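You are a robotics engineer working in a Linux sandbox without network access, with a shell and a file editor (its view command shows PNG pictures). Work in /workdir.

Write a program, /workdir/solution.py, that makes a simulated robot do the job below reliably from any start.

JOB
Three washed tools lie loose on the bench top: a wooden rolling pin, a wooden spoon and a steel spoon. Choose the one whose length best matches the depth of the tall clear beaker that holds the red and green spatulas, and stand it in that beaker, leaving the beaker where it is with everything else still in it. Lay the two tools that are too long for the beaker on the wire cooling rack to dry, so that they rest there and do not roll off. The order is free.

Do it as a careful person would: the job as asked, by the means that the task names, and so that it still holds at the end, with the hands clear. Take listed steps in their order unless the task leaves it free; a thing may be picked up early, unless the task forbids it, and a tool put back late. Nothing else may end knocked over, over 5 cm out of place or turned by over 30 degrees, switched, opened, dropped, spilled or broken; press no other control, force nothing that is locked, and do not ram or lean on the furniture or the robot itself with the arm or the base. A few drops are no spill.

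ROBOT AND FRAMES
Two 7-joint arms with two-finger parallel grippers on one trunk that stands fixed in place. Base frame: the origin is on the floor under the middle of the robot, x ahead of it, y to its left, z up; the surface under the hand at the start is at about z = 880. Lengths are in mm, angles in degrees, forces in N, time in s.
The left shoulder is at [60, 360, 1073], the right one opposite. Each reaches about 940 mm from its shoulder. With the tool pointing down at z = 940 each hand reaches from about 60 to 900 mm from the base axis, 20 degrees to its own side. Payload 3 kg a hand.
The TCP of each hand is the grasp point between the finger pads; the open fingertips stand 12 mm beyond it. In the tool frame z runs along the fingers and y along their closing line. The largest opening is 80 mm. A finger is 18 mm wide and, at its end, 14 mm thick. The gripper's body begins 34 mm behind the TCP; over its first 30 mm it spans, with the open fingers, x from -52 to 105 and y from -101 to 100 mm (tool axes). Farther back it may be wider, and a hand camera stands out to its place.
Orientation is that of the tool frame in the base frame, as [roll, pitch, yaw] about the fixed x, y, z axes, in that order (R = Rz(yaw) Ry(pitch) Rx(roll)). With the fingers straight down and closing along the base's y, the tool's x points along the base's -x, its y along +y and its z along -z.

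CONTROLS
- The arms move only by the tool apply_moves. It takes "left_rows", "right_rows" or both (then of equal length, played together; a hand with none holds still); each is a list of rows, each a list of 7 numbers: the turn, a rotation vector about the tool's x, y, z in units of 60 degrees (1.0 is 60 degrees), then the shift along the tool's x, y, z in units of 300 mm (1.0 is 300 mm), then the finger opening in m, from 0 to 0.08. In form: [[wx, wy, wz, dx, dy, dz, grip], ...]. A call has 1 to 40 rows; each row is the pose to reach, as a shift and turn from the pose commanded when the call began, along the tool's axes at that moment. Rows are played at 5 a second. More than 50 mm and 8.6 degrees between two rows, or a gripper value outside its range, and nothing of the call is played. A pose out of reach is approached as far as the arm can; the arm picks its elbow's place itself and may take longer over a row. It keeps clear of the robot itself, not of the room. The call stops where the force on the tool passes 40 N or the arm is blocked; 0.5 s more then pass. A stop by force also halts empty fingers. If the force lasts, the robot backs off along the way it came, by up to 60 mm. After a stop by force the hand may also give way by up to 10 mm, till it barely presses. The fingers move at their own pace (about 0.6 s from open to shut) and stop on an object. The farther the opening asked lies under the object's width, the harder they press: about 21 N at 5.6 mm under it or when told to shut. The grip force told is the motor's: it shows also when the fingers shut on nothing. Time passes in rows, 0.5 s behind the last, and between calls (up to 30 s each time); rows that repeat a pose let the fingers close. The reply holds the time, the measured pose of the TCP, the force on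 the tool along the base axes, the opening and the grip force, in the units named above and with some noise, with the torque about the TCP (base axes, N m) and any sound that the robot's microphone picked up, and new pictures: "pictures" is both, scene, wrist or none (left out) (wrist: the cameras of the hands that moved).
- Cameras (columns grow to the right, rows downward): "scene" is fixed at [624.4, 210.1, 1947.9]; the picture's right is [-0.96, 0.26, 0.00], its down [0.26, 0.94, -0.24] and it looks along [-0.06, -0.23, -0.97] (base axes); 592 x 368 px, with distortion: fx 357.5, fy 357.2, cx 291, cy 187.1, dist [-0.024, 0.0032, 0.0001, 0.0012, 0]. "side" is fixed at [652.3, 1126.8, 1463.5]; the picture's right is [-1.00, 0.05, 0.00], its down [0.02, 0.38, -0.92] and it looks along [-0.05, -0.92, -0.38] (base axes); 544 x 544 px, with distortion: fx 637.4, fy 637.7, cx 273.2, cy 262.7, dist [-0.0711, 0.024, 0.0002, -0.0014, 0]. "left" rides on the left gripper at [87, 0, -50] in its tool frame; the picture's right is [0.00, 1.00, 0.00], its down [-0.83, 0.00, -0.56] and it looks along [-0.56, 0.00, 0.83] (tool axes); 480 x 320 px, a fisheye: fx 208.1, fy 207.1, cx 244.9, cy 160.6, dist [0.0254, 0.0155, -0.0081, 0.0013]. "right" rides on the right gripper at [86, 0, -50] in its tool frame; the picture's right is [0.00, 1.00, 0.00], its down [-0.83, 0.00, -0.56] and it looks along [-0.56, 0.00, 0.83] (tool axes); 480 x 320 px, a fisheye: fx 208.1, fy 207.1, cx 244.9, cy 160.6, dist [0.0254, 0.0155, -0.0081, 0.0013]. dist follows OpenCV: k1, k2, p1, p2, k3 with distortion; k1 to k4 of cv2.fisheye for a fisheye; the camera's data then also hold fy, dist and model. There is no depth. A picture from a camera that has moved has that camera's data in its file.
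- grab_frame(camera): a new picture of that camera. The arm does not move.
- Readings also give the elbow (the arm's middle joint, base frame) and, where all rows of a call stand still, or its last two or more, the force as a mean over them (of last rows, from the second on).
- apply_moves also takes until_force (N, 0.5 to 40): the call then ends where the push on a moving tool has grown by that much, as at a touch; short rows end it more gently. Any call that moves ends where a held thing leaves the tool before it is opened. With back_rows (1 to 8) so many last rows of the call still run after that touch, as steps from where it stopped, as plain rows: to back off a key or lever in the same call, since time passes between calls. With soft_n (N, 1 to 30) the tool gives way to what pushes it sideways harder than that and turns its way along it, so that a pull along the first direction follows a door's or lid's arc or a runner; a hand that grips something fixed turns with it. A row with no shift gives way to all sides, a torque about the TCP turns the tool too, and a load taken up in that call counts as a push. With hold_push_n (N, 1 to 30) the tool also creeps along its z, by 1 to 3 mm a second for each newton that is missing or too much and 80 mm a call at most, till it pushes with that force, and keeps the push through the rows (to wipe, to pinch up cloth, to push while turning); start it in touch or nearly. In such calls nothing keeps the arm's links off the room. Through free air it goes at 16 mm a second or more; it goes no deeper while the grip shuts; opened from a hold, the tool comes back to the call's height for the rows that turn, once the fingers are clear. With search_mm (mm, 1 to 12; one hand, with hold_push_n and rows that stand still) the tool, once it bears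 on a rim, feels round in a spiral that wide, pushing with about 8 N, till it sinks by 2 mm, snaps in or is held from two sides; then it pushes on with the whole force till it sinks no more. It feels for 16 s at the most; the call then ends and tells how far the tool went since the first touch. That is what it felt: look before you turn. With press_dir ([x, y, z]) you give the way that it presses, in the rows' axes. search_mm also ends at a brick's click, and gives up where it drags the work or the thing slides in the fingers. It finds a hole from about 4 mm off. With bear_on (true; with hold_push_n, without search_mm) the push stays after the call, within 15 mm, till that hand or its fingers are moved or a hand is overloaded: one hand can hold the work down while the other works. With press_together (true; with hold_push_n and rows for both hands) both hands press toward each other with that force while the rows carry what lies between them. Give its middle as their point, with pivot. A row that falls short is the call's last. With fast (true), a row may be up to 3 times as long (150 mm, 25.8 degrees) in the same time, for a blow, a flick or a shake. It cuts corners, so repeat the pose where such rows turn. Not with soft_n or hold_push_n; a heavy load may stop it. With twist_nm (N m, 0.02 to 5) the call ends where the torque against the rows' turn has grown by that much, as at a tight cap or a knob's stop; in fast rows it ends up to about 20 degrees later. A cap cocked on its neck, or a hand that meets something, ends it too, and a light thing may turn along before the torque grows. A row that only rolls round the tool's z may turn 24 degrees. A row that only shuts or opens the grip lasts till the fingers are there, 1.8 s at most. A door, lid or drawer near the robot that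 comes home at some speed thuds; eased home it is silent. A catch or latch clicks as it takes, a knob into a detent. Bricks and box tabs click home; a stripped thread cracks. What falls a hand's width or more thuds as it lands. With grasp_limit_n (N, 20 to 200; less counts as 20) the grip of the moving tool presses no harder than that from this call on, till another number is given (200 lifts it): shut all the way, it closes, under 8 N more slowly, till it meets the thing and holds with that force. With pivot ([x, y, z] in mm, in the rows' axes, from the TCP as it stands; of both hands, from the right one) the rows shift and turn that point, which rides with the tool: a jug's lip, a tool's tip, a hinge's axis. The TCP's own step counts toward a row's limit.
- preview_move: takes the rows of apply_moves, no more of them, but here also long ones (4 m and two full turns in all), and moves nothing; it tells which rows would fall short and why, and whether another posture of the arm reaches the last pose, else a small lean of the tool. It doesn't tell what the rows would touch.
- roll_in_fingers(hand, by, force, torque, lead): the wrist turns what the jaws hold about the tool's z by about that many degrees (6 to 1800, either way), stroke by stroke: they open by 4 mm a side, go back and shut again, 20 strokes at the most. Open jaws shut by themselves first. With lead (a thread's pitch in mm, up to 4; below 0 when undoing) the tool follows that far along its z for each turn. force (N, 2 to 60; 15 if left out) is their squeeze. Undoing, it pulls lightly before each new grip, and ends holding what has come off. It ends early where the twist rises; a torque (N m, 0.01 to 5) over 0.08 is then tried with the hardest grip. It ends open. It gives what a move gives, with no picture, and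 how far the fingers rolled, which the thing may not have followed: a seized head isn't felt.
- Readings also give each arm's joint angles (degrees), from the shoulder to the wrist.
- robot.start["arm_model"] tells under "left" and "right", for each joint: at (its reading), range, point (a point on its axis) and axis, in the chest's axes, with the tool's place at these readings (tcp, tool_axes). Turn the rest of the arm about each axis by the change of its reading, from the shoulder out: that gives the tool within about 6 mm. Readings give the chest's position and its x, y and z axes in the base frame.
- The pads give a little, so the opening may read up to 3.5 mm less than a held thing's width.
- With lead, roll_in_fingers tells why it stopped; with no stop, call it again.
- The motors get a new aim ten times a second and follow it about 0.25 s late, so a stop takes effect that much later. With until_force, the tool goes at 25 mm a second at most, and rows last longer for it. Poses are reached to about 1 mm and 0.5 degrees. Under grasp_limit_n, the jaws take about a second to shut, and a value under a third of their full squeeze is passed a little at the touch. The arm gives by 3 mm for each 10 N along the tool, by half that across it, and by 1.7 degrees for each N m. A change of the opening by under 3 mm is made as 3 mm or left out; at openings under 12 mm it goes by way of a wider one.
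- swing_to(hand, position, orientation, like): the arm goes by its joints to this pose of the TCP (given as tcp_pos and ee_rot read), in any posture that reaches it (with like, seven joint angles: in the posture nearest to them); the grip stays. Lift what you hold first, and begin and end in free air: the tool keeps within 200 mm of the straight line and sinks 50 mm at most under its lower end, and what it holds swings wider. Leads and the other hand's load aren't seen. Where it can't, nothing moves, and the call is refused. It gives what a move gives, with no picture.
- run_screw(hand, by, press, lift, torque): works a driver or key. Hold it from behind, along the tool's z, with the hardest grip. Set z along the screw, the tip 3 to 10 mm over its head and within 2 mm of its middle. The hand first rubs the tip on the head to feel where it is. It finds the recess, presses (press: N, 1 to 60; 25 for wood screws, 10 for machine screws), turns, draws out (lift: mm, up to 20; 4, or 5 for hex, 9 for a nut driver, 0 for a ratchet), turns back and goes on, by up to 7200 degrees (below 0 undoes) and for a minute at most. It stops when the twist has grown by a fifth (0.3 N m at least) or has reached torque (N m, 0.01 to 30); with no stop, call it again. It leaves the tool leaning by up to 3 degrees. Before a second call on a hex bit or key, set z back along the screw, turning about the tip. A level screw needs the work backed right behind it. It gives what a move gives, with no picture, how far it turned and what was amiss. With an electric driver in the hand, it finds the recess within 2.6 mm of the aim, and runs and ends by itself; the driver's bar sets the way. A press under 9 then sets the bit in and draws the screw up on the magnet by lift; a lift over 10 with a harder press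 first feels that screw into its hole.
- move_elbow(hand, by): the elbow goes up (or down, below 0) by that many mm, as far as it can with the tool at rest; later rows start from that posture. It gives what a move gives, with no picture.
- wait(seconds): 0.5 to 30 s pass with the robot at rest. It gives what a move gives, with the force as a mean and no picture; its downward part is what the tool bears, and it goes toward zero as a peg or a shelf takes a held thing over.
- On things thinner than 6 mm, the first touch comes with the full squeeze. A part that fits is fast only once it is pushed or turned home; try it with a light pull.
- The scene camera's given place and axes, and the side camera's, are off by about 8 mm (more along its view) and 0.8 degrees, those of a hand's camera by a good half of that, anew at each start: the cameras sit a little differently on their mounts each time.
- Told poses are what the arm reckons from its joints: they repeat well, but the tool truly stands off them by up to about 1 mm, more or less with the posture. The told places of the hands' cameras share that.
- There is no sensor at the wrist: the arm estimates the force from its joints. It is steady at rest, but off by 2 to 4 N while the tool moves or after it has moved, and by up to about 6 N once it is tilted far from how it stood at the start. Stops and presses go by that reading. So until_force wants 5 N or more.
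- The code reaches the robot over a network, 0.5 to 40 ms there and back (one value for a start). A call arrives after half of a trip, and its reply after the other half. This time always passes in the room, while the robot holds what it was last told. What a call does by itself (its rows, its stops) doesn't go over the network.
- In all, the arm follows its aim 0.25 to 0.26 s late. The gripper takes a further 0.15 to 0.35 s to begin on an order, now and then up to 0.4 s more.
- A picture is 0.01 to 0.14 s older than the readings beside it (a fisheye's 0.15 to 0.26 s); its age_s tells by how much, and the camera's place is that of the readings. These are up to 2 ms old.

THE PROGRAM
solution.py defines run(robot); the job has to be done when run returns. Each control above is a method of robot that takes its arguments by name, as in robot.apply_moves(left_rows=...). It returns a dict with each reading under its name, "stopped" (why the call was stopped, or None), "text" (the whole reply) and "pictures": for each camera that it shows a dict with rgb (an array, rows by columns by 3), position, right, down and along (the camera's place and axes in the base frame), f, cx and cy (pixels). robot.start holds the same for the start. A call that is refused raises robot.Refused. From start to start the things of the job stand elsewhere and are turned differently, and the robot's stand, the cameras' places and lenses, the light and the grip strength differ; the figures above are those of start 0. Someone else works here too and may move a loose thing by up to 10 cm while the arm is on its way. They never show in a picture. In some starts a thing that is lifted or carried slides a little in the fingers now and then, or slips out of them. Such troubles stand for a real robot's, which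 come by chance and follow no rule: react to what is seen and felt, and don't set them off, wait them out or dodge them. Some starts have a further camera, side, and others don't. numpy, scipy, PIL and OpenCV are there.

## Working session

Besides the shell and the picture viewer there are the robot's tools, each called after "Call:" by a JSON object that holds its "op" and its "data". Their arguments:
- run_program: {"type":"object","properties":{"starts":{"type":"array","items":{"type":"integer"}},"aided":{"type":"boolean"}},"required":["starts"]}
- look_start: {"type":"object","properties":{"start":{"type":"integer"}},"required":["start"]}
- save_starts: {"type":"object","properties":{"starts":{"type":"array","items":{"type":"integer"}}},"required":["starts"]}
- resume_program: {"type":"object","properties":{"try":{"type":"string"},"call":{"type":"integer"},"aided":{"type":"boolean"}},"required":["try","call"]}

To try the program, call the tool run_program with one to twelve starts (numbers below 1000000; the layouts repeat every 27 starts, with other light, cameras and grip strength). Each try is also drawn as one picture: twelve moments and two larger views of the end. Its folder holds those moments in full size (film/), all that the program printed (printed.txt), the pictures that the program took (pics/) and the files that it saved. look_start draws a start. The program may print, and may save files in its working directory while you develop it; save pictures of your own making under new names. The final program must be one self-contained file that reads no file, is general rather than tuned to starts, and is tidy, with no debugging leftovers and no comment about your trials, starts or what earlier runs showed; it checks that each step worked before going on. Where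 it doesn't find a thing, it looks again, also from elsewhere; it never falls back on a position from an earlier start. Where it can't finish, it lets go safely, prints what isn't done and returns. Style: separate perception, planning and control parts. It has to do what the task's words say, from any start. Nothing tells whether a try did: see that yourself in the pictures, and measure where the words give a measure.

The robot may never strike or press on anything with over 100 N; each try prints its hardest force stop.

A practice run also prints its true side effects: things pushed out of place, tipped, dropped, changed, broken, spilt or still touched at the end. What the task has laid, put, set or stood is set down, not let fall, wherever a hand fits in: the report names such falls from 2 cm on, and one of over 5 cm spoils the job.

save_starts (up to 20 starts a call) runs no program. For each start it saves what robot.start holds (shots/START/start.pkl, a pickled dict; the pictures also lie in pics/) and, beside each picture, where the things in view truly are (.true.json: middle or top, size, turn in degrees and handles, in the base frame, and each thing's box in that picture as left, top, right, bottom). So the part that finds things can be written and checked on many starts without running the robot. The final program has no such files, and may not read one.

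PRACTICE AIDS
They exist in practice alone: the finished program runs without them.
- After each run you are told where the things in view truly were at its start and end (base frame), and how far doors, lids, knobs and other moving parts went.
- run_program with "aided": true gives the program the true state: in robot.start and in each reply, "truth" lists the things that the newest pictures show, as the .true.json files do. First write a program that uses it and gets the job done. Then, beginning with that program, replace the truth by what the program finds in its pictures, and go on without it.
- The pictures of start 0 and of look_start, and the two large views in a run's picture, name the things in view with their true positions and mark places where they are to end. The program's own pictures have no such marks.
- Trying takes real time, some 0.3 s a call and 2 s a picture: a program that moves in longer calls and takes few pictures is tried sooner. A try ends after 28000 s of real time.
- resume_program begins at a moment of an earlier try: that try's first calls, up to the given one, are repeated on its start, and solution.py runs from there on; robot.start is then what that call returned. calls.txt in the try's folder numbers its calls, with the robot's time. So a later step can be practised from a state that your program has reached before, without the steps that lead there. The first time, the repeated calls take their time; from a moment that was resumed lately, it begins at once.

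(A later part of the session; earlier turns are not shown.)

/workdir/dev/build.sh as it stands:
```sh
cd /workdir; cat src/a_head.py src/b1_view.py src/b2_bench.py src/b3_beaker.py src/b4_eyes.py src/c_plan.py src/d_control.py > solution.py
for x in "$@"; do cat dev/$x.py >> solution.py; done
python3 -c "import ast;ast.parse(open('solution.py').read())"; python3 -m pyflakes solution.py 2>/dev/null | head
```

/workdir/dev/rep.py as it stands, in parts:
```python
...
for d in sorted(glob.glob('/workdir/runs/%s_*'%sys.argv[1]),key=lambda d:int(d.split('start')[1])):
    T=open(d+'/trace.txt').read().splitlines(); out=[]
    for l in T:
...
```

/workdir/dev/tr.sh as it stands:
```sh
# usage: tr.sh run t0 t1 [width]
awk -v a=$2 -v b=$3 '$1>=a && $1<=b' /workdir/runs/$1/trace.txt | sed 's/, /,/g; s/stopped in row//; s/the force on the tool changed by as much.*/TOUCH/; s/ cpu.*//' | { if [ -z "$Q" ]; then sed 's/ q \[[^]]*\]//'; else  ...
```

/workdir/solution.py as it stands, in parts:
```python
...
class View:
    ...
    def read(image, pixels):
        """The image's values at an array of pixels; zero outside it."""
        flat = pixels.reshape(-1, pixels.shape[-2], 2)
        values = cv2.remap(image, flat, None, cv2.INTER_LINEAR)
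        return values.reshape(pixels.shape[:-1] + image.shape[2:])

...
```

Call:
{"op": "run_program", "data": {"starts": [23,50,52,59,62,77,79,9,5,63], "aided": true}}

```text
start 23: the program ran to its end; ended at 531 s after 283 calls; force stops 0; side effects: none; picture: runs/023_start23/film.png
truly, at the start (base frame, mm): spoon middle [500.0, 5.0, 889.0], turned -90.0 degrees; beaker top [940.0, 303.0, 884.0], turned -90.0 degrees; rolling pin middle [312.0, -296.0, 908.0], turned -88.0 degrees; rack top [794.0, -115.0, 898.0], turned 155.0 degrees; wooden spoon middle [450.0, -63.0, 888.0], turned -90.0 degrees; raw croissant middle [526.0, 214.0, 907.0]; raw croissant middle [736.0, 198.0, 908.0]; raw croissant middle [623.0, 321.0, 908.0]; large baking tray middle [537.0, 339.0, 893.0], turned 1.0 degrees; raw croissant middle [460.0, 344.0, 909.0]; stiff baking liner middle [537.0, 339.0, 882.0], turned 1.0 degrees; cooling rack middle [794.0, -115.0, 889.0], turned 155.0 degrees; raw croissant middle [553.0, 460.0, 907.0]; spatula middle [916.0, 335.0, 1008.0], turned -60.0 degrees
truly, at the end (base frame, mm): spoon middle [916.0, 282.0, 978.0], turned 35.0 degrees; beaker top [940.0, 303.0, 884.0], turned -90.0 degrees; rolling pin middle [791.0, -97.0, 926.0], turned -25.0 degrees; rack top [794.0, -115.0, 898.0], turned 155.0 degrees; wooden spoon middle [751.0, -184.0, 906.0], turned -26.0 degrees; cooling rack middle [794.0, -115.0, 889.0], turned 155.0 degrees; raw croissant middle [623.0, 321.0, 908.0]; raw croissant middle [460.0, 344.0, 909.0]; raw croissant middle [526.0, 214.0, 907.0]; large baking tray middle [537.0, 339.0, 893.0], turned 1.0 degrees; raw croissant middle [553.0, 460.0, 907.0]; stiff baking liner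 middle [537.0, 339.0, 882.0], turned 1.0 degrees; raw croissant middle [715.0, 464.0, 911.0]; raw croissant middle [736.0, 198.0, 908.0]
truly, parts that move: oven temperature dial turns from 0 (shut) to 260 (open) degrees: 0 at the start, 0 to 0 on the way, 0 at the end
Setback: 108.3 hand_over the held thing left the tool
Setback: 151.2 hand_over the held thing left the tool
Setback: 335.1 follow the held thing left the tool
time 530.7

start 50: the program ran to its end; ended at 368 s after 219 calls; force stops 0; side effects: none; picture: runs/023_start50/film.png
truly, at the start (base frame, mm): spoon middle [500.0, 5.0, 889.0], turned -90.0 degrees; beaker top [940.0, 303.0, 884.0], turned -90.0 degrees; rolling pin middle [312.0, -296.0, 908.0], turned -88.0 degrees; rack top [794.0, -115.0, 898.0], turned 155.0 degrees; wooden spoon middle [450.0, -63.0, 888.0], turned -90.0 degrees; raw croissant middle [526.0, 214.0, 907.0]; raw croissant middle [623.0, 321.0, 908.0]; raw croissant middle [460.0, 344.0, 909.0]; large baking tray middle [537.0, 339.0, 893.0], turned 1.0 degrees; stiff baking liner middle [537.0, 339.0, 882.0], turned 1.0 degrees; raw croissant middle [736.0, 198.0, 908.0]; raw croissant middle [553.0, 460.0, 907.0]; raw croissant middle [715.0, 464.0, 911.0]; cooling rack middle [794.0, -115.0, 889.0], turned 155.0 degrees; spatula middle [916.0, 335.0, 1008.0], turned -60.0 degrees; raw croissant middle [342.0, 488.0, 908.0]
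truly, at the end (base frame, mm): spoon middle [916.0, 296.0, 976.0], turned -8.0 degrees; beaker top [940.0, 303.0, 884.0], turned -90.0 degrees; rolling pin middle [792.0, -107.0, 926.0], turned -25.0 degrees; rack top [794.0, -115.0, 898.0], turned 155.0 degrees; wooden spoon middle [757.0, -184.0, 906.0], turned -25.0 degrees; cooling rack middle [794.0, -115.0, 889.0], turned 155.0 degrees; raw croissant middle [623.0, 321.0, 908.0]; raw croissant middle [460.0, 344.0, 909.0]; raw croissant middle [553.0, 460.0, 907.0]; raw croissant middle [526.0, 214.0, 907.0]; large baking tray middle [537.0, 339.0, 893.0], turned 1.0 degrees; stiff baking liner middle [537.0, 339.0, 882.0], turned 1.0 degrees; raw croissant middle [715.0, 464.0, 911.0]; raw croissant middle [736.0, 198.0, 908.0]
time 368.2

start 52: the program ran to its end; ended at 288 s after 188 calls; force stops 0; side effects: none; picture: runs/023_start52/film.png
truly, at the start (base frame, mm): spoon middle [443.0, 50.0, 889.0], turned -11.0 degrees; beaker top [940.0, 303.0, 884.0], turned -90.0 degrees; rolling pin middle [317.0, -252.0, 908.0], turned -105.0 degrees; rack top [840.0, -120.0, 898.0], turned -90.0 degrees; wooden spoon middle [629.0, -191.0, 888.0], turned -107.0 degrees; raw croissant middle [526.0, 214.0, 907.0]; raw croissant middle [736.0, 198.0, 908.0]; raw croissant middle [623.0, 321.0, 908.0]; large baking tray middle [536.0, 339.0, 893.0], turned 1.0 degrees; stiff baking liner middle [536.0, 339.0, 882.0], turned 1.0 degrees; raw croissant middle [460.0, 345.0, 909.0]; raw croissant middle [553.0, 460.0, 907.0]; spatula middle [916.0, 335.0, 1008.0], turned -60.0 degrees; raw croissant middle [714.0, 464.0, 911.0]; spatula middle [961.0, 270.0, 1008.0], turned 122.0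 degrees; tool beaker middle [940.0, 303.0, 966.0], turned -90.0 degrees
truly, at the end (base frame, mm): spoon middle [917.0, 304.0, 975.0], turned -37.0 degrees; beaker top [940.0, 303.0, 884.0], turned -90.0 degrees; rolling pin middle [855.0, -117.0, 926.0], turned -90.0 degrees; rack top [840.0, -120.0, 898.0], turned -90.0 degrees; wooden spoon middle [758.0, -119.0, 906.0], turned -90.0 degrees; raw croissant middle [623.0, 321.0, 908.0]; cooling rack middle [840.0, -120.0, 889.0], turned -90.0 degrees; raw croissant middle [460.0, 345.0, 909.0]; raw croissant middle [526.0, 214.0, 907.0]; large baking tray middle [536.0, 339.0, 893.0], turned 1.0 degrees; raw croissant middle [553.0, 460.0, 907.0]; stiff baking liner middle [536.0, 339.0, 882.0], turned 1.0 degrees; raw croissant middle [714.0, 464.0, 911.0]; raw croissant middle [736.0, 198.0, 908.0]
truly, parts that move: oven temperature dial turns from 0 (shut) to 260 (open) degrees: 0 at the start, 0 to 0 on the way, 0 at the end
time 287.6

start 59: the program ran to its end; ended at 493 s after 347 calls; force stops 0; side effects: none; picture: runs/023_start59/film.png
truly, at the start (base frame, mm): spoon middle [359.0, -226.0, 889.0], turned 6.0 degrees; beaker top [940.0, 253.0, 884.0], turned -90.0 degrees; rolling pin middle [577.0, -501.0, 908.0], turned -2.0 degrees; rack top [875.0, -223.0, 898.0], turned 98.0 degrees; wooden spoon middle [605.0, -233.0, 888.0], turned -91.0 degrees; raw croissant middle [526.0, 164.0, 907.0]; raw croissant middle [460.0, 295.0, 909.0]; large baking tray middle [536.0, 289.0, 893.0], turned 1.0 degrees; stiff baking liner middle [536.0, 289.0, 882.0], turned 1.0 degrees; raw croissant middle [623.0, 271.0, 908.0]; oven temperature dial middle [339.0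, -755.0, 884.0], turned to 0.0 degrees (shut 0.0, open 260.0)
truly, at the end (base frame, mm): spoon middle [918.0, 244.0, 976.0], turned 2.0 degrees; beaker top [940.0, 253.0, 884.0], turned -90.0 degrees; rolling pin middle [887.0, -214.0, 926.0], turned 99.0 degrees; rack top [875.0, -223.0, 898.0], turned 98.0 degrees; wooden spoon middle [767.0, -231.0, 906.0], turned -82.0 degrees; raw croissant middle [623.0, 271.0, 908.0]; raw croissant middle [460.0, 295.0, 909.0]; raw croissant middle [526.0, 164.0, 907.0]; large baking tray middle [536.0, 289.0, 893.0], turned 1.0 degrees; raw croissant middle [553.0, 410.0, 907.0]; cooling rack middle [875.0, -223.0, 889.0], turned 98.0 degrees; stiff baking liner middle [536.0, 289.0, 882.0], turned 1.0 degrees; raw croissant middle [714.0, 414.0, 911.0]; raw croissant middle [736.0, 148.0, 908.0]
truly, parts that move: oven temperature dial turns from 0 (shut) to 260 (open) degrees: 0 at the start, 0 to 0 on the way, 0 at the end
Setback: the steel spoon is not where it seemed to be
Setback: 140.7 hand_over the held thing left the tool
Setback: 262.5 follow the held thing left the tool
Setback: 303.9 follow the held thing left the tool
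Setback: 349.3 follow the held thing left the tool
Setback: 391.1 hand_over the held thing left the tool
time 493.4

start 62: the program ran to its end; ended at 422 s after 238 calls; force stops 0; side effects: none; picture: runs/023_start62/film.png
truly, at the start (base frame, mm): spoon middle [600.0, -86.0, 889.0], turned -168.0 degrees; beaker top [940.0, 253.0, 884.0], turned -90.0 degrees; rolling pin middle [421.0, -417.0, 908.0], turned 24.0 degrees; rack top [840.0, -170.0, 898.0], turned -90.0 degrees; wooden spoon middle [450.0, -113.0, 888.0], turned -90.0 degrees; raw croissant middle [526.0, 164.0, 907.0]; raw croissant middle [623.0, 271.0, 908.0]; raw croissant middle [736.0, 148.0, 908.0]; raw croissant middle [460.0, 294.0, 909.0]; large baking tray middle [537.0, 289.0, 893.0], turned 1.0 degrees; stiff baking liner middle [537.0, 289.0, 882.0], turned 1.0 degrees; raw croissant middle [553.0, 410.0, 907.0]; raw croissant middle [715.0, 414.0, 911.0]
truly, at the end (base frame, mm): spoon middle [916.0, 232.0, 978.0], turned 40.0 degrees; beaker top [940.0, 253.0, 884.0], turned -90.0 degrees; rolling pin middle [859.0, -170.0, 926.0], turned 90.0 degrees; rack top [840.0, -170.0, 898.0], turned -90.0 degrees; wooden spoon middle [758.0, -171.0, 906.0], turned -88.0 degrees; raw croissant middle [623.0, 271.0, 908.0]; cooling rack middle [840.0, -170.0, 889.0], turned -90.0 degrees; raw croissant middle [460.0, 294.0, 909.0]; raw croissant middle [526.0, 164.0, 907.0]; large baking tray middle [537.0, 289.0, 893.0], turned 1.0 degrees; raw croissant middle [553.0, 410.0, 907.0]; stiff baking liner middle [537.0, 289.0, 882.0], turned 1.0 degrees; raw croissant middle [715.0, 414.0, 911.0]; raw croissant middle [736.0, 148.0, 908.0]
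truly, parts that move: oven temperature dial turns from 0 (shut) to 260 (open) degrees: 0 at the start, 0 to 0 on the way, 0 at the end
Setback: 59.8 hand_over the held thing left the tool
Setback: 130.9 stand_in_beaker the held thing left the tool
time 421.9

start 77: the program ran to its end; ended at 357 s after 249 calls; force stops 0; side effects: none; picture: runs/023_start77/film.png
truly, at the start (base frame, mm): spoon middle [500.0, 5.0, 889.0], turned -90.0 degrees; beaker top [940.0, 303.0, 884.0], turned -90.0 degrees; rolling pin middle [312.0, -296.0, 908.0], turned -88.0 degrees; rack top [794.0, -115.0, 898.0], turned 155.0 degrees; wooden spoon middle [450.0, -62.0, 888.0], turned -90.0 degrees; raw croissant middle [526.0, 214.0, 907.0]; raw croissant middle [460.0, 345.0, 909.0]; raw croissant middle [623.0, 321.0, 908.0]; large baking tray middle [536.0, 339.0, 893.0], turned 1.0 degrees; stiff baking liner middle [536.0, 339.0, 882.0], turned 1.0 degrees; raw croissant middle [736.0, 198.0, 908.0]; raw croissant middle [553.0, 460.0, 907.0]; cooling rack middle [794.0, -115.0, 889.0], turned 155.0 degrees; raw croissant middle [714.0, 464.0, 911.0]; raw croissant middle [341.0, 488.0, 908.0]
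truly, at the end (base frame, mm): spoon middle [919.0, 285.0, 977.0], turned 33.0 degrees; beaker top [940.0, 303.0, 884.0], turned -90.0 degrees; rolling pin middle [792.0, -103.0, 926.0], turned -25.0 degrees; rack top [794.0, -115.0, 898.0], turned 155.0 degrees; wooden spoon middle [757.0, -180.0, 906.0], turned -26.0 degrees; cooling rack middle [794.0, -115.0, 889.0], turned 155.0 degrees; raw croissant middle [623.0, 321.0, 908.0]; raw croissant middle [460.0, 345.0, 909.0]; raw croissant middle [526.0, 214.0, 907.0]; large baking tray middle [536.0, 339.0, 893.0], turned 1.0 degrees; raw croissant middle [553.0, 460.0, 907.0]; stiff baking liner middle [536.0, 339.0, 882.0], turned 1.0 degrees; raw croissant middle [714.0, 464.0, 911.0]; raw croissant middle [736.0, 198.0, 908.0]
truly, parts that move: oven temperature dial turns from 0 (shut) to 260 (open) degrees: 0 at the start, 0 to 0 on the way, 0 at the end
Setback: 159.8 follow the held thing left the tool
time 357.0

start 79: the program ran to its end; ended at 302 s after 202 calls; force stops 0; side effects: none; picture: runs/023_start79/film.png
truly, at the start (base frame, mm): spoon middle [443.0, 50.0, 889.0], turned -11.0 degrees; beaker top [940.0, 303.0, 884.0], turned -90.0 degrees; rolling pin middle [317.0, -252.0, 908.0], turned -105.0 degrees; rack top [840.0, -120.0, 898.0], turned -90.0 degrees; wooden spoon middle [629.0, -191.0, 888.0], turned -107.0 degrees; raw croissant middle [736.0, 198.0, 908.0]; raw croissant middle [623.0, 321.0, 908.0]; raw croissant middle [526.0, 214.0, 907.0]; large baking tray middle [536.0, 339.0, 893.0], turned 1.0 degrees; stiff baking liner middle [536.0, 339.0, 882.0], turned 1.0 degrees; spatula middle [916.0, 335.0, 1008.0], turned -60.0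 degrees; raw croissant middle [460.0, 345.0, 909.0]; raw croissant middle [714.0, 464.0, 911.0]; raw croissant middle [553.0, 460.0, 907.0]; spatula middle [961.0, 270.0, 1008.0], turned 122.0 degrees; tool beaker middle [940.0, 303.0, 966.0], turned -90.0 degrees
truly, at the end (base frame, mm): spoon middle [920.0, 282.0, 977.0], turned 42.0 degrees; beaker top [940.0, 303.0, 884.0], turned -90.0 degrees; rolling pin middle [844.0, -114.0, 926.0], turned -89.0 degrees; rack top [840.0, -120.0, 898.0], turned -90.0 degrees; wooden spoon middle [752.0, -118.0, 906.0], turned -91.0 degrees; raw croissant middle [623.0, 321.0, 908.0]; cooling rack middle [840.0, -120.0, 889.0], turned -90.0 degrees; raw croissant middle [460.0, 345.0, 909.0]; raw croissant middle [526.0, 214.0, 907.0]; large baking tray middle [536.0, 339.0, 893.0], turned 1.0 degrees; raw croissant middle [553.0, 460.0, 907.0]; stiff baking liner middle [536.0, 339.0, 882.0], turned 1.0 degrees; raw croissant middle [714.0, 464.0, 911.0]; raw croissant middle [736.0, 198.0, 908.0]
time 301.9

start 9: the program ran to its end; ended at 722 s after 399 calls; force stops 0; side effects: none; picture: runs/023_start9/film.png
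truly, at the start (base frame, mm): spoon middle [574.0, -130.0, 889.0], turned -166.0 degrees; beaker top [940.0, 203.0, 884.0], turned -90.0 degrees; rolling pin middle [543.0, -559.0, 908.0], turned -174.0 degrees; rack top [840.0, -220.0, 898.0], turned -90.0 degrees; wooden spoon middle [404.0, -159.0, 888.0], turned 80.0 degrees; raw croissant middle [736.0, 98.0, 908.0]; raw croissant middle [526.0, 114.0, 907.0]; raw croissant middle [623.0, 221.0, 908.0]; large baking tray middle [537.0, 239.0, 893.0], turned 1.0 degrees; stiff baking liner middle [537.0, 239.0, 882.0], turned 1.0 degrees; raw croissant middle [460.0, 244.0, 909.0]; spatula middle [916.0, 235.0, 1008.0], turned -60.0 degrees; raw croissant middle [553.0, 360.0, 907.0]; raw croissant middle [715.0, 364.0, 911.0]; spatula middle [961.0, 170.0, 1008.0], turned 122.0 degrees; tool beaker middle [940.0, 203.0, 966.0], turned -90.0 degrees
truly, at the end (base frame, mm): spoon middle [916.0, 202.0, 975.0], turned -28.0 degrees; beaker top [940.0, 203.0, 884.0], turned -90.0 degrees; rolling pin middle [842.0, -219.0, 926.0], turned -90.0 degrees; rack top [838.0, -220.0, 898.0], turned -90.0 degrees; wooden spoon middle [747.0, -218.0, 906.0], turned 90.0 degrees; raw croissant middle [623.0, 221.0, 908.0]; cooling rack middle [838.0, -220.0, 889.0], turned -90.0 degrees; raw croissant middle [460.0, 244.0, 909.0]; raw croissant middle [526.0, 114.0, 907.0]; large baking tray middle [537.0, 239.0, 893.0], turned 1.0 degrees; raw croissant middle [553.0, 360.0, 907.0]; stiff baking liner middle [537.0, 239.0, 882.0], turned 1.0 degrees; raw croissant middle [715.0, 364.0, 911.0]; raw croissant middle [736.0, 98.0, 908.0]
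truly, parts that move: oven temperature dial turns from 0 (shut) to 260 (open) degrees: 0 at the start, 0 to 0 on the way, 0 at the end
Setback: 78.0 stand_in_beaker the held thing left the tool
Setback: 177.5 hand_over the held thing left the tool
Setback: 222.1 hand_over the held thing left the tool
Setback: the wooden spoon is not where it seemed to be
Setback: 388.0 follow the held thing left the tool
Setback: the left hand did not get hold of the handle
time 722.0

start 5: the program ran to its end; ended at 570 s after 330 calls; force stops 0; side effects: none; picture: runs/023_start5/film.png
truly, at the start (base frame, mm): spoon middle [359.0, -226.0, 889.0], turned 6.0 degrees; beaker top [940.0, 253.0, 884.0], turned -90.0 degrees; rolling pin middle [577.0, -501.0, 908.0], turned -2.0 degrees; rack top [875.0, -223.0, 898.0], turned 98.0 degrees; wooden spoon middle [605.0, -233.0, 888.0], turned -91.0 degrees; raw croissant middle [526.0, 164.0, 907.0]; raw croissant middle [623.0, 271.0, 908.0]; raw croissant middle [736.0, 148.0, 908.0]; raw croissant middle [460.0, 295.0, 909.0]; large baking tray middle [536.0, 289.0, 893.0], turned 1.0 degrees; stiff baking liner middle [536.0, 289.0, 882.0], turned 1.0 degrees; raw croissant middle [553.0, 410.0, 907.0]; raw croissant middle [714.0, 414.0, 911.0]; oven temperature dial middle [339.0, -755.0, 884.0], turned to 0.0 degrees (shut 0.0, open 260.0); spatula middle [916.0, 285.0, 1008.0], turned -60.0 degrees
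truly, at the end (base frame, mm): spoon middle [917.0, 246.0, 976.0], turned -9.0 degrees; beaker top [940.0, 253.0, 884.0], turned -90.0 degrees; rolling pin middle [896.0, -219.0, 926.0], turned 98.0 degrees; rack top [875.0, -223.0, 898.0], turned 98.0 degrees; wooden spoon middle [804.0, -233.0, 906.0], turned -82.0 degrees; raw croissant middle [623.0, 271.0, 908.0]; raw croissant middle [460.0, 295.0, 909.0]; raw croissant middle [526.0, 164.0, 907.0]; large baking tray middle [536.0, 289.0, 893.0], turned 1.0 degrees; raw croissant middle [553.0, 410.0, 907.0]; cooling rack middle [875.0, -223.0, 889.0], turned 98.0 degrees; stiff baking liner middle [536.0, 289.0, 882.0], turned 1.0 degrees; raw croissant middle [714.0, 414.0, 911.0]; raw croissant middle [736.0, 148.0, 908.0]
truly, parts that move: oven temperature dial turns from 0 (shut) to 260 (open) degrees: 0 at the start, 0 to 0 on the way, 0 at the end
Setback: 102.5 hand_over the held thing left the tool
Setback: 162.1 stand_in_beaker the held thing left the tool
Setback: 359.6 stand_in_beaker the held thing left the tool
Setback: 465.7 hand_over the held thing left the tool
time 570.3

start 63: the program ran to its end; ended at 250 s after 159 calls; force stops 0; side effects: none; picture: runs/023_start63/film.png
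truly, at the start (base frame, mm): spoon middle [574.0, -130.0, 889.0], turned -166.0 degrees; beaker top [940.0, 203.0, 884.0], turned -90.0 degrees; rolling pin middle [543.0, -559.0, 908.0], turned -174.0 degrees; rack top [840.0, -220.0, 898.0], turned -90.0 degrees; wooden spoon middle [404.0, -159.0, 888.0], turned 80.0 degrees; raw croissant middle [526.0, 114.0, 907.0]; raw croissant middle [623.0, 221.0, 908.0]; raw croissant middle [736.0, 98.0, 908.0]; raw croissant middle [460.0, 244.0, 909.0]; large baking tray middle [537.0, 239.0, 893.0], turned 1.0 degrees; stiff baking liner middle [537.0, 239.0, 882.0], turned 1.0 degrees; raw croissant middle [553.0, 360.0, 907.0]; raw croissant middle [715.0, 364.0, 911.0]; spatula middle [916.0, 235.0, 1008.0], turned -60.0 degrees
truly, at the end (base frame, mm): spoon middle [918.0, 182.0, 977.0], turned 39.0 degrees; beaker top [940.0, 203.0, 884.0], turned -90.0 degrees; rolling pin middle [853.0, -219.0, 926.0], turned -90.0 degrees; rack top [840.0, -220.0, 898.0], turned -90.0 degrees; wooden spoon middle [761.0, -220.0, 906.0], turned -90.0 degrees; raw croissant middle [623.0, 221.0, 908.0]; cooling rack middle [840.0, -220.0, 889.0], turned -90.0 degrees; raw croissant middle [460.0, 244.0, 909.0]; raw croissant middle [526.0, 114.0, 907.0]; raw croissant middle [553.0, 360.0, 907.0]; large baking tray middle [537.0, 239.0, 893.0], turned 1.0 degrees; stiff baking liner middle [537.0, 239.0, 882.0], turned 1.0 degrees; raw croissant middle [715.0, 364.0, 911.0]; raw croissant middle [736.0, 98.0, 908.0]
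truly, parts that move: oven temperature dial turns from 0 (shut) to 260 (open) degrees: 0 at the start, 0 to 0 on the way, 0 at the end
time 249.8
```

```bash
cd /workdir; python3 dev/rep.py 023 | sed 's/\(T? \)\{3,\}/T?.. /g'; grep "follow.*left the tool" runs/023_*/trace.txt | sed 's/runs\///; s/\/trace.txt//; s/, /,/g; s/ q \[[^]]*\]//' | cut -c1-100
```

```text
5 spot0.57 bk37.5/0.69[2.5,-2.2] bk29.7/0.64[1.4,-2.7] Gr5.8 dn14 T? ste~5.3 Gr5.6 ste~6.4 Gr5.6 up0.64 Gl2.6 Gr55.2 dn25 Gr10.2 dn14 ste~6.6 Gr5.6 up0.63 Gl2.8 T?.. ste~6.3 Gr5.4 T? Gr5.6 up0.76 Gl2.6 up0.94 new0.56 X6
9 spot0.56 bk37.5/0.66[1.4,-1.5] bk36.3/0.56[1.4,-1.7] T? Gr5.7 up0.59 Gl2.7 T?.. Gr5.3 T? Gr5.7 Gr55.5 dn14 T? woo~inf woo~inf woo~inf woo~inf T? Gr9.9 T?.. Gr10.3 dn13 T? Gr5.3 up0.62 Gl12.2 up0.64 Gl12.9 up0.64 Gl14.1 dn14 T? ste~7.4 Gr5.3 up0.59 Gl2.7 up0.92 new0.64 X0
23 spot0.58 bk34.5/0.70[-0.9,-1.8] bk33.8/0.65[-1.9,-1.8] T?.. ste~7.2 Gr5.9 T? Gr5.7 T?.. Gr6.1 up0.59 Gl2.5 up0.94 low4 new0.70 Gr10.3 Gr10.3 dn14 Gr55.5 dn15 Gr55.7 dn14 X0
50 spot0.59 bk35.9/0.71[-2.3,0.1] bk33.5/0.62[0.3,0.5] T?.. ste~54.7 Gr5.8 up0.64 Gl2.5 up0.93 new0.55 Gr10.0 dn14 Gr55.5 dn14 Gr55.4 dn14 X0
52 spot0.57 bk37.3/0.69[0.9,-2.2] bk35.9/0.62[-0.7,-3.2] Gr5.6 up0.62 Gl2.4 up0.94 new0.59 Gr10.0 dn14 Gr55.4 dn15 Gr55.2 dn14 X0
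59 spot0.58 bk33.4/0.68[4.2,-2.1] bk31.0/0.57[4.4,-2.1] Gr6.1 dn15 T? ste~inf ste~inf ste~inf ste~inf ste~7.1 Gr5.9 Gr55.3 dn14 Gr9.9 Gr9.9 Gr9.9 Gr5.7 Gr5.5 up0.66 Gl2.5 up0.94 low12 new0.60 X10
62 spot0.46 spot0.75 bk12.3Emeasure_beakerFalse bk35.8/0.70[-1.3,-2.6] bk33.5/0.55[-2.3,-2.9] Gr6.0 T? Gr5.6 up0.60 Gl2.4 T?.. Gr5.6 up0.60 Gl2.4 up0.95 low5 new0.72 Gr55.2 dn26 woo~5.2 Gr10.0 dn14 X0
63 spot0.59 bk39.8/0.70[-1.2,-1.3] bk37.5/0.64[-0.3,-1.2] Gr5.9 up0.58 Gl2.6 up0.93 new0.78 Gr55.1 dn14 Gr10.0 dn14 X0
77 spot0.59 bk36.6/0.71[2.5,0.1] bk30.5/0.65[2.1,-0.1] T? ste~47.5 Gr6.0 up0.60 Gl2.5 up0.91 new0.77 Gr10.0 Gr10.2 dn15 Gr55.5 dn21 Gr55.2 dn24 X0
79 spot0.59 bk36.7/0.68[-0.5,-0.2] bk38.2/0.51[-0.7,-0.3] T? Gr5.9 up0.60 Gl2.3 up0.94 new0.72 woo~5.9 woo~40.9 woo~26.5 Gr10.0 dn15 rol~6.2 Gr55.4 dn15 rol~6.9 Gr55.2 dn15 X0
023_start23:335.1 M follow r [530,-104,925] 90 0 0 e [-8,2,0] F [1,1,0] w 0.0 stopped in row 3 (righ
023_start59:262.5 M follow r [791,-247,930] 98 0 -14 e [-83,-1,0] F [0,2,0] w 0.0 stopped in row 2 (
023_start59:303.9 M follow r [699,-245,903] 95 0 -8 e [0,0,1] F [1,2,2] w 0.0 stopped in row 2 (righ
023_start59:349.3 M follow r [795,-249,930] 98 0 -14 e [-19,1,1] F [0,2,0] w 0.0 stopped in row 7 (r
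023_start77:159.8 M follow r [771,-188,924] 155 0 0 e [-186,49,1] F [1,-1,0] w 0.0 stopped in row 7 
023_start9:388.0 M follow r [613,-182,930] 86 0 -4 e [-103,21,0] F [0,0,0] w 0.0 stopped in row 3 (r
```

```bash
cd /workdir; sh dev/tr.sh 023_start23 322 365 170 | grep -v " L "; echo; grep -n "hand_over\| G \|upright\|put_back\|set_down" runs/023_start9/trace.txt | sed 's/, /,/g; s/ q \[[^]]*\]//' | cut -d: -f2- | awk '$1>490 && $1<640' | cut -c1-150
```

```text
323.9 M pick r [449,-77,900] 90 0 0 e [1,0,0] F [-1,0,2] w 40.1 
325.6 M pick r [449,-77,894] 90 0 0 e [0,0,0] F [-1,1,0] w 40.1 
327.5 G r 0.0 w 10.3
328.9 M follow r [449,-77,898] 90 0 0 e [0,0,-1] F [0,0,0] w 10.3 
328.9 PEEK wooden spoon [14.1,-0.0,-5.9] yaw -0 tilt 2 gf 26.3 w 10.3
332.0 M follow r [503,-95,898] 90 0 0 e [0,0,0] F [-1,1,0] w 10.3 
332.0 PEEK wooden spoon [14.0,0.4,-5.2] yaw -0 tilt 2 gf 25.8 w 10.3
333.8 M follow r [503,-95,925] 90 0 0 e [0,1,1] F [-1,1,0] w 10.3 
333.8 PEEK wooden spoon [14.0,0.7,-6.1] yaw -0 tilt 2 gf 25.8 w 10.3
335.1 M follow r [530,-104,925] 90 0 0 e [-8,2,0] F [1,1,0] w 0.0  3 (right hand): the held thing left the tool; the commanded pose is now the measured one
337.4 M withdraw_right r [521,-101,995] 90 0 0 e [0,0,0] F [-2,2,0] w 0.0 
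338.8 M withdraw_right r [521,-101,1080] 90 0 0 e [0,0,0] F [-1,0,-1] w 0.0 
342.1 M withdraw_right r [450,-264,1220] 0 -10 0 e [1,0,1] F [0,0,0] w 0.0 
343.1 M go_home l [560,326,1270] 0 10 0 e [0,0,0] F [0,0,-1] w 80.0 
344.6 M go_home r [335,-174,1260] 0 -4 0 e [0,0,-1] F [0,0,0] w 79.2 
347.4 M overlook r [680,-174,1230] 0 2 0 e [1,1,2] F [0,-1,1] w 79.2 
347.4 E rack True [784,-113,880] yaw 154 p 0 s 0.38 err [9.4,2.7,-0.5]
347.4 E tools True rol [308,-296,880] yaw 91 p 0 s 0.86 err [-0.3,-3.8,-0.8] | woo [505,-80,880] yaw 271 p 0 s 0.90 err [-0.3,-4.8,-0.5]
359.6 M inspect r [505,-95,1044] 91 -12 0 e [-1,-2,-1] F [0,0,1] w 40.3 
359.6 E track woo moved 4.5 [509,-80,880] yaw 270 p 0 s 0.90 err [0.0,-0.5,-0.7]
361.7 M aim r [510,-95,934] 90 0 0 e [1,0,1] F [0,1,0] w 40.3 
361.7 E track woo moved 1.2 [509,-79,880] yaw 271 p 0 s 0.90 err [-1.4,-1.2,-0.1]
362.9 M pick r [509,-95,926] 91 0 0 e [-1,0,0] F [0,0,1] w 40.3 
364.8 M pick r [509,-95,900] 91 0 0 e [1,0,0] F [0,1,0] w 40.3 

505.0 M set_down r [745,-207,920] 90 0 -14 e [0,0,1] F [-1,0,-2] w 10.3 
506.7 M set_down r [745,-207,901] 90 0 -14 e [0,0,13] F [0,0,0] w 9.9 stopped in row 6 (right hand): the force on the tool changed by as much as was a
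507.6 M set_down r [745,-207,915] 90 0 -14 e [0,0,0] F [0,-1,-1] w 9.9 
509.3 G r 25.0 w 24.7
551.9 G r 0.0 w 5.3
553.8 M hand_over r [541,-143,970] 97 -10 0 e [0,0,0] F [-1,0,-2] w 5.3 
555.6 M hand_over r [520,-225,1060] 90 0 0 e [-1,1,0] F [0,0,-1] w 5.3 
559.0 M hand_over r [520,-225,1080] 90 80 0 e [0,0,0] F [2,1,-3] w 1.5 
562.3 M hand_over l [418,-214,1271] 0 52 0 e [0,0,-1] F [-1,-3,1] w 43.7 
563.7 M hand_over l [477,-214,1195] 0 52 0 e [0,0,0] F [-1,-2,-1] w 43.7 
563.7 L 66 l hand_over
563.7 E upright top [0.0,-4.4,96.5] tip [0.0,3.4,-92.5] facing -1 s 0.62 cpu 0.1
566.0 M hand_over l [520,-230,1158] 0 52 0 e [0,-1,-1] F [0,-3,1] w 43.7 
567.7 G l 0.0 w 12.2
569.4 G l 44.0 w 44.1
570.5 M hand_over l [477,-230,1191] 0 52 0 e [1,1,-1] F [1,0,1] w 44.1 
570.5 L 67 l hand_over
570.5 E upright top [0.0,-10.6,95.6] tip [0.0,5.2,-93.4] facing -1 s 0.64 cpu 0.1
572.8 M hand_over l [520,-236,1157] 0 52 0 e [0,-1,1] F [-2,-2,0] w 44.1 
574.5 G l 0.0 w 12.9
576.5 G l 44.0 w 43.3
577.6 M hand_over l [476,-236,1191] 0 52 0 e [-1,-1,0] F [-3,-3,-1] w 43.3 
577.6 L 68 l hand_over
577.6 E upright top [0.0,-17.2,96.6] tip [0.0,9.8,-92.4] facing -1 s 0.64 cpu 0.1
580.1 M hand_over l [519,-243,1158] 0 52 0 e [0,0,0] F [-1,-2,0] w 43.3 
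581.8 G l 0.0 w 14.1
584.0 G l 44.0 w 44.5
592.7 M put_back r [520,-225,1080] 90 -10 0 e [0,0,0] F [-1,-1,0] w 1.9 
605.9 M set_down r [541,-143,900] 97 -10 0 e [0,1,0] F [-2,-1,1] w 1.9 
607.5 M set_down r [541,-143,881] 97 -10 0 e [0,1,14] F [-2,0,1] w 1.9 stopped in row 5 (right hand): the force on the tool changed by as much as was 
608.4 M set_down r [541,-142,896] 97 -10 0 e [0,-2,0] F [-1,0,1] w 1.9 
610.1 G r 22.0 w 21.7
```

```bash
cd /workdir; for r in 5 62 77; do echo == $r; sed 's/, /,/g; s/ q \[[^]]*\]//; s/stopped in row//; s/(right hand): the force on the tool changed by as much.*/TOUCH/' runs/023_start$r/trace.txt | grep -E "PEEK roll|set_down.*w 5[0-9]|follow.*w 5[0-9]|G r 68" | tail -n 16 | cut -c1-130; done
```

```text
== 5
211.3 M follow r [583,-473,912] -3 0 0 e [0,1,3] F [2,-1,-1] w 55.6 
211.3 PEEK rolling pin [-0.1,0.3,-6.9] yaw 1 tilt 5 gf 30.9 w 55.6
212.4 M follow r [583,-473,923] -3 0 0 e [0,-1,-2] F [2,-1,-8] w 55.6 
212.4 PEEK rolling pin [-0.3,-0.3,-7.0] yaw 1 tilt 4 gf 30.9 w 55.6
214.9 M follow r [594,-432,923] -3 0 0 e [0,0,0] F [0,-1,-6] w 55.6 
214.9 PEEK rolling pin [-0.2,-0.1,-7.6] yaw 1 tilt 5 gf 31.0 w 55.6
216.2 M follow r [594,-432,937] -3 0 0 e [0,1,0] F [1,-2,-6] w 55.6 
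216.2 PEEK rolling pin [-0.2,0.2,-6.9] yaw 1 tilt 5 gf 30.8 w 55.6
220.9 M follow r [620,-336,937] -3 0 0 e [0,-1,0] F [1,-3,-4] w 55.6 
220.9 PEEK rolling pin [-0.3,0.3,-7.5] yaw -0 tilt 5 gf 30.8 w 55.6
233.9 M follow r [886,-220,938] 98 0 -14 e [0,0,0] F [2,-1,-6] w 55.2 
233.9 PEEK rolling pin [-0.5,-2.1,-9.9] yaw -0 tilt 15 gf 30.1 w 55.2
235.3 M set_down r [886,-220,930] 98 0 -14 e [0,0,6] F [-2,-2,5] w 55.2 
236.4 M set_down r [886,-220,910] 98 0 -14 e [0,0,25] F [1,-2,-2] w 55.2  2 TOUCH
237.4 M set_down r [886,-220,936] 98 0 -14 e [-1,0,0] F [0,-2,-4] w 55.2 
239.1 G r 68.0 w 68.2
== 62
328.6 M follow r [497,-359,918] 24 0 0 e [0,0,1] F [-1,0,-5] w 55.2 
328.6 PEEK rolling pin [2.2,0.2,-10.7] yaw 0 tilt 0 gf 27.4 w 55.2
329.6 M follow r [497,-359,922] 24 0 0 e [0,0,0] F [-2,-1,-6] w 55.2 
329.6 PEEK rolling pin [2.6,0.0,-10.7] yaw 0 tilt 0 gf 27.7 w 55.2
332.0 M follow r [530,-333,922] 24 0 0 e [0,0,0] F [-3,-2,-4] w 55.2 
332.0 PEEK rolling pin [2.0,0.9,-11.0] yaw 0 tilt 0 gf 27.7 w 55.2
333.9 M follow r [557,-320,923] 29 0 -1 e [-1,1,0] F [-2,0,-6] w 55.2 
333.9 PEEK rolling pin [2.3,-0.2,-11.0] yaw -0 tilt 2 gf 27.5 w 55.2
335.2 M follow r [557,-320,938] 29 0 -1 e [0,-1,0] F [0,0,-6] w 55.2 
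335.2 PEEK rolling pin [2.6,-0.1,-10.9] yaw -0 tilt 2 gf 27.4 w 55.2
349.6 M follow r [849,-172,938] 90 0 -14 e [1,-1,0] F [0,1,-5] w 55.2 
349.6 PEEK rolling pin [3.4,-2.5,-10.8] yaw 0 tilt 14 gf 27.4 w 55.2
350.9 M set_down r [849,-172,930] 90 0 -14 e [0,1,7] F [0,1,6] w 55.2 
351.9 M set_down r [849,-172,910] 90 0 -14 e [0,1,26] F [-1,0,-4] w 55.2  2 TOUCH
352.8 M set_down r [849,-171,937] 90 0 -14 e [0,-1,-1] F [-2,1,-7] w 55.2 
354.3 G r 68.0 w 68.0
== 77
325.2 M follow r [624,-187,951] 155 0 -7 e [0,1,0] F [0,2,-7] w 55.2 
325.2 PEEK rolling pin [1.3,-0.2,-2.9] yaw 0 tilt 25 gf 33.4 w 55.2
327.7 M follow r [664,-167,951] 155 0 -7 e [-1,0,0] F [-1,2,-5] w 55.2 
327.7 PEEK rolling pin [1.9,-1.2,-8.0] yaw 0 tilt 25 gf 32.8 w 55.2
328.6 M follow r [664,-167,954] 155 0 -7 e [1,0,0] F [-2,1,-6] w 55.2 
328.6 PEEK rolling pin [2.0,-0.3,-8.4] yaw 0 tilt 25 gf 33.1 w 55.2
334.6 M follow r [782,-106,954] 155 0 -7 e [0,0,0] F [1,1,-7] w 55.2 
334.6 PEEK rolling pin [1.7,-0.8,-7.8] yaw 0 tilt 25 gf 32.8 w 55.2
335.9 M follow r [782,-106,938] 155 0 -7 e [0,0,0] F [-1,2,-6] w 55.2 
335.9 PEEK rolling pin [1.5,-0.5,-8.3] yaw 0 tilt 25 gf 32.8 w 55.2
337.2 M follow r [795,-100,938] 155 0 -7 e [0,0,0] F [0,0,-6] w 55.2 
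337.2 PEEK rolling pin [1.8,-1.3,-8.2] yaw 0 tilt 25 gf 32.7 w 55.2
338.5 M set_down r [795,-100,930] 155 0 -7 e [0,0,4] F [2,0,2] w 55.2 
339.5 M set_down r [795,-100,910] 155 0 -7 e [0,0,24] F [-1,0,-2] w 55.2  2 TOUCH
340.4 M set_down r [796,-100,935] 155 0 -7 e [0,0,-1] F [0,-1,-5] w 55.2 
341.9 G r 68.0 w 68.2
```

```bash
cd /workdir; sed -n 1,71p src/b2_bench.py; sed -n 96,260p src/b2_bench.py
```

```text
class TopView:
    """A level patch of the room as seen from straight above, merged from several views."""

    def __init__(self, views, low, high, z, step):
        self.views, self.low, self.step = views, np.array(low[:2], dtype=float), step
        ticks = [np.arange(low[k], high[k], step) for k in (0, 1)]
        self.points = np.stack(np.meshgrid(*ticks, [z], indexing="ij"), axis=-1)[:, :, 0]
        self.pixels = [view.project(self.points) for view in views]
        self.weights = [(view.read(view.room, pixels) > 0.99)
                        * (300.0 / np.linalg.norm(self.points - view.position, axis=-1)) ** 6
                        for view, pixels in zip(views, self.pixels)]
        self.seen = sum(self.weights) > 1e-3

    def merged(self, feature):
        """The named map of the views, each counting most where it is nearest."""
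        total = sum(weight * view.read(getattr(view, feature), pixels)
                    for view, pixels, weight in zip(self.views, self.pixels, self.weights))
        return (self.seen * total / (sum(self.weights) + 1e-9)).astype(np.float32)

    def free_of(self, blocks, margin):
        free = self.seen.copy()
        flat = self.points * (1, 1, 0)
        for block in blocks:
            free &= block.distance(flat) > margin
        return free

    def excess(self, feature, free, gain):
        """How far a map stands above the level of the bench around it; gain sets the fineness."""
        values = self.merged(feature)
        usual = np.median(values[free]) if free.any() else 0.0
        levels = np.clip(128 + gain * free * (values - usual), 0, 255).astype(np.uint8)
        around = cv2.medianBlur(levels, int(100 / self.step) * 2 + 1)
        return free * (levels.astype(np.float32) - around) / gain

    def matches(self, evidence, parts, free, period, count):
        """The best places where the evidence fills each part of a shape and is missing around it.

        A part has rows of (place along the shape, half width). What lies beyond the shape's ends
        counts most, so that a long edge is not taken for a handle.
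        """
        rim = 22.0
        reach = int((max(np.hypot(*part[:, :2].T).max() for part in parts) + rim) / self.step)
        ticks = np.arange(-reach, reach + 1) * self.step
        cells = np.stack(np.meshgrid(ticks, ticks, [0.0], indexing="ij"), axis=-1)[:, :, 0]
        evidence = (free * evidence).astype(np.float32)
        best, best_yaw = np.full(free.shape, -1.0), np.zeros(free.shape)
        for yaw in np.arange(0.0, period, 5.0):
            along, across, _ = np.moveaxis(Place(np.zeros(3), yaw).local(cells), -1, 0)
            gaps = np.array([np.maximum(np.abs(across) - np.interp(along, *part[:, :2].T),
                                        np.maximum(part[0, 0] - along, along - part[-1, 0]))
                             for part in parts])
            beyond = (np.abs(across) < 5.0) & (gaps.min(axis=0) > 9.0)
            around = (gaps.min(axis=0) > 5.0) + 14.0 * beyond
            rates = []
            for gap in gaps:
                inside, ring = gap < 1.0, around * (gap < rim)
                kernel = (inside / inside.sum() - ring / ring.sum()).astype(np.float32)
                rates.append(cv2.filter2D(evidence, -1, kernel, borderType=cv2.BORDER_CONSTANT))
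            rate = (np.min(rates, axis=0) + np.mean(rates, axis=0)) / 2
            best_yaw[rate > best] = yaw
            best = np.maximum(best, rate)
        places = []
        for _ in range(count):
            peak = np.unravel_index(np.argmax(best), best.shape)
            places.append(Place(self.points[peak], best_yaw[peak], score=float(best[peak])))
            best[np.linalg.norm(self.points - self.points[peak], axis=-1) < 30.0] = -1.0
        return places




def placed(points, poses):
    """A shape's points at many poses, which are rows of (x, y, z, yaw, pitch)."""
    turns = Rotation.from_euler("ZY", poses[:, 3:5] * (1, -1), degrees=True).as_matrix()
    return np.einsum("nij,kj->nki", turns, points) + poses[:, None, :3]


def fit_rack(views, guess, spread):
    """Lays the rack's frame on the outermost wires in the pictures."""
    half_length, half_width = np.array(RACK_SIZE) / 2 - 2.0
    corners = [(a * half_length, b * half_width, RACK_HEIGHT - 2.0)
               for a, b in ((1, 1), (-1, 1), (-1, -1), (1, -1), (1, 1))]
    frame, tangents = along_polyline(corners, 12.0)
    inward = np.cross(UP, tangents)

    def score(poses):
        total, seen = 0.0, 0.0
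        for view in views:
            wire, inner, outer = (view.project(placed(frame + shift * inward, poses))
                                  for shift in (0.0, 7.0, -9.0))
            shown = view.read(view.room, inner) * view.read(view.room, outer)
            fit = (view.read(view.glints, wire) + view.read(view.busy, inner)
                   - view.read(view.glints, outer) - view.read(view.busy, outer))
            total, seen = total + (shown * fit).sum(axis=1) / 2, seen + shown.sum(axis=1)
        return total / np.maximum(seen, len(frame) / 2)

    pose, rate = best_fit(score, (*guess.at[:2], BENCH_Z, guess.yaw, 0.0),
                          (spread, spread, 0.0, 4.0, 0.0), 200)
    return Place(pose[:3], pose[3], score=rate)


def find_rack(top, blocks):
    """The wire rack: a patch of fine detail of the rack's size."""
    length, width = RACK_SIZE
    halves = [np.array([(a, width / 2), (a + length / 2, width / 2)]) for a in (-length / 2, 0.0)]
    guesses = top.matches(top.merged("busy"), halves, top.free_of(blocks, 5.0), 180.0, 6)
    return best_of(fit_rack(top.views, guess, 18.0) for guess in guesses)


def resting(tool, place, blocks):
    """The place with the height and pitch that the tool takes on the things under it.

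    A spoon whose handle is seen to be higher than that leans on something, and keeps its pitch.
    """
    level = Place(at_height(place.at, BENCH_Z), place.yaw)
    along = tool.underside[:, 0]
    rise = ground(level.world(tool.underside), blocks, -5.0) - BENCH_Z - tool.underside[:, 2]
    behind, ahead = along < 0, along > 0
    slopes = (rise[ahead] - rise[behind, None]) / (along[ahead] - along[behind, None])
    lifts = rise[behind, None] - slopes * along[behind, None]
    slope = slopes[np.unravel_index(np.argmax(lifts), lifts.shape)]
    if may_lean(tool, place):
        slope = min(slope, math.sin(math.radians(place.pitch)))
    return replace(place, at=level.point(up=max((rise - slope * along).max(), 0.0)),
                   pitch=math.degrees(math.asin(np.clip(slope, -0.8, 0.8))))


def may_lean(tool, place):
    return not tool.wooden and place.pitch < -4.0


def silhouette(edge, tangents, side, eye):
    """One side's outline of a round tool in its own frame, and which of it the eye can see."""
    along, half, height = edge.T
    toward = np.array([0.0, eye[1], eye[2] - height[0]])
    distance = np.linalg.norm(toward)
    toward /= distance
    aside = side * np.cross(toward, (1.0, 0.0, 0.0))
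    sine = np.clip((half + tangents[:, 1] / tangents[:, 0] * (eye[0] - along)) / distance, -1, 1)
    offsets = np.outer(half * sine, toward) + np.outer(half * np.sqrt(1 - sine ** 2), aside)
    body = along[half > 0.9 * half.max()]
    shoulder = np.clip(along, body[0], body[-1])
    passed = (along - shoulder) / (along - eye[0] + 1e-6)
    hidden = (passed > 0) & (np.hypot(passed * distance + half * sine, half) < half.max() + 4.0)
    ahead = side * (tangents * (1, 0, 0) + np.outer(tangents[:, 1], aside))
    return edge * (1, 0, 1) + offsets, ahead, ~hidden & (np.abs(sine) < 1)


def outline_rates(tool, views, poses, sigma):
    """How well the tool's outline, at each of many poses, follows the edges in the pictures."""
    pieces = [along_polyline(part, 4.0) for part in tool.parts]
    edge, tangents = (np.concatenate(arrays) for arrays in zip(*pieces))
    members = np.repeat(np.eye(len(pieces)), [len(points) for points, _ in pieces], axis=0)
    members *= 1.0 + 2.0 * np.abs(tangents[:, 1:2])
    seen = 0.1 * members.sum(axis=0)
    total = 0.35 * seen
    for view, side in itertools.product(views, (-1, 1)):
        points, ahead, bare = edge * (1, side, 1), tangents * (side, 1, side), True
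        if tool is ROLLING_PIN:
            eye = Place(poses[0, :3], poses[0, 3]).local(view.position)
            points, ahead, bare = silhouette(edge, tangents, side, eye)
        world = placed(points, poses)
        fit, light, warmth, shown = view.crossings(world, placed(points + ahead, poses) - world,
                                                   sigma)
        outward = placed(points + np.cross(UP, ahead), poses) - world
        contrast = (view.sample(view.surface, world - 3.0 * outward)
                    - view.sample(view.surface, world + 7.0 * outward))
        warmer, lighter, busier = np.moveaxis(contrast.clip(-1.0, 1.0), -1, 0)
        if tool.wooden:
            fit = 0.25 * fit + 0.375 * np.maximum(warmer - warmth, lighter - light)
        else:
            fit = 0.6 * fit + 0.4 * busier
        weight = bare * shown * (400.0 / np.linalg.norm(world - view.position, axis=-1)) ** 2
        total, seen = total + (weight * fit) @ members, seen + weight @ members
    rates = total / seen
    return 0.7 * rates.mean(axis=1) + 0.3 * rates.min(axis=1)


def fit_tool(tool, views, guess, spread):
    """Lays the tool's outline on the pictures, near a guess; a leaning spoon turns on its bowl."""
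    def standing(poses):
        lift = BOWL * (np.sin(np.radians(guess.pitch)) - np.sin(np.radians(poses[:, 4])))
        return poses + np.outer(lift, (0, 0, 1, 0, 0))

    pose = np.array([*guess.at, guess.yaw, guess.pitch])
    reach = np.array([spread, spread, 0.0, 4.0, 8.0 * may_lean(tool, guess)])
    for sigma, share in ((2.0, 1.0), (0.9, 0.4)):
        pose, rate = best_fit(lambda poses: outline_rates(tool, views, standing(poses), sigma),
                              pose, share * reach, 160, 4)
    return Place(standing(pose[None])[0, :3], pose[3], pose[4], rate)


def tool_candidates(tool, views, low, high, scene):
    """Places in a patch of the bench that look like the tool, with scores of about 0 to 1."""
    larger = [block for other, place in scene.tools.items() if other.length > tool.length
              for block in other.blocks(place)]
    views, blocks = [view.without(larger) for view in views], larger + scene.trays
    top = TopView(views, low, high, BENCH_Z + tool.top / 2 + 4.0, max(tool.length / 100, 3.0))
    if tool.wooden:
        free = top.free_of(blocks, 6.0)
        evidence = np.maximum(ramp(top.excess("warmth", free, 500.0), 0.015, 0.07),
                              ramp(top.excess("light", free, 80.0), 0.15, 0.55))
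    else:
        free = top.free_of(blocks + scene.bearers, 6.0)
        evidence = top.merged("busy")
    for guess in top.matches(evidence, tool.parts, free, tool.period, 5):
        place = fit_tool(tool, views, resting(tool, guess, scene.bearers), 10.0)
        yield replace(resting(tool, place, scene.bearers), score=(guess.score + place.score) / 2)


def dropped_candidates(tool, views, low, high, scene):
    """Places of a spoon that is new in the views, with its handle lying or leaning on anything."""
    top = TopView(views, low, high, BENCH_Z + 22.0, 3.0)
    bowl, free = tool.parts[-1] - (BOWL, 0.0, 0.0), top.free_of(scene.other_tools(tool), 4.0)
    for spot in top.matches(top.merged("busy"), [bowl], free, 180.0, 5):
        guesses = [resting(tool, Place(spot.at - BOWL * heading(yaw), yaw, pitch), scene.bearers)
                   for yaw in range(0, 360, 5) for pitch in (0.0, -12.0, -22.0, -32.0)]
        poses = np.array([(*guess.at, guess.yaw, guess.pitch) for guess in guesses])
        rates = outline_rates(tool, views, poses, 2.0)
        place = best_of(fit_tool(tool, views, guesses[k], 12.0) for k in np.argsort(-rates)[:3])
        yield replace(resting(tool, place, scene.bearers), score=(spot.score + place.score) / 2)
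```

```bash
cd /workdir; sh dev/build.sh; python3 - <<'E'
import ast,re,collections
s=open('solution.py').read(); t=ast.parse(s)
words=collections.Counter(re.findall(r'[A-Za-z_]\w*',s))
names=set()
for n in ast.walk(t):
    if isinstance(n,(ast.FunctionDef,ast.ClassDef)): names.add(n.name)
    if isinstance(n,ast.Name) and isinstance(n.ctx,ast.Store): names.add(n.id)
    if isinstance(n,ast.Attribute) and isinstance(n.ctx,ast.Store): names.add(n.attr)
    if isinstance(n,ast.arg): names.add(n.arg)
    if isinstance(n,ast.alias): names.add(n.asname or n.name)
print([n for n in names if words[n]<2])
# unused locals / args
for f in ast.walk(t):
    if isinstance(f,ast.FunctionDef):
        st={n.id for n in ast.walk(f) if isinstance(n,ast.Name) and isinstance(n.ctx,ast.Store)}|{a.arg for a in f.args.args}
        ld={n.id for n in ast.walk(f) if isinstance(n,ast.Name) and isinstance(n.ctx,ast.Load)}
        if st-ld-{'_','self'}: print(f.name,st-ld-{'_','self'})
print(len(s.splitlines()), [l for l in s.splitlines() if 'open(' in l or 'truth' in l])
E
grep -n "#" solution.py | grep -v -- "-----" | cut -c1-140
```

```text
[]
1926 []
20:# Geometry
33:BOWL = 65.0  # from the steel spoon's middle to that of its bowl
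290:# Perception
293:# The light side face of a finger, as (x, distance out from the pad, z) in the tool frame.
1023:# Planning
1031:GIVING_POSTURE = [12.0, 12.0, 0.0, 124.0, 95.0, 76.0, -135.0]  # elbow up, away from the oven
1437:# Control
1537:            warnings.simplefilter("ignore")  # a level hand has many sets of angles; any will do
1627:    # Looking
1702:    # Taking and laying with the right hand
1808:    # Standing a tool in the beaker
1868:    # Letting go
```

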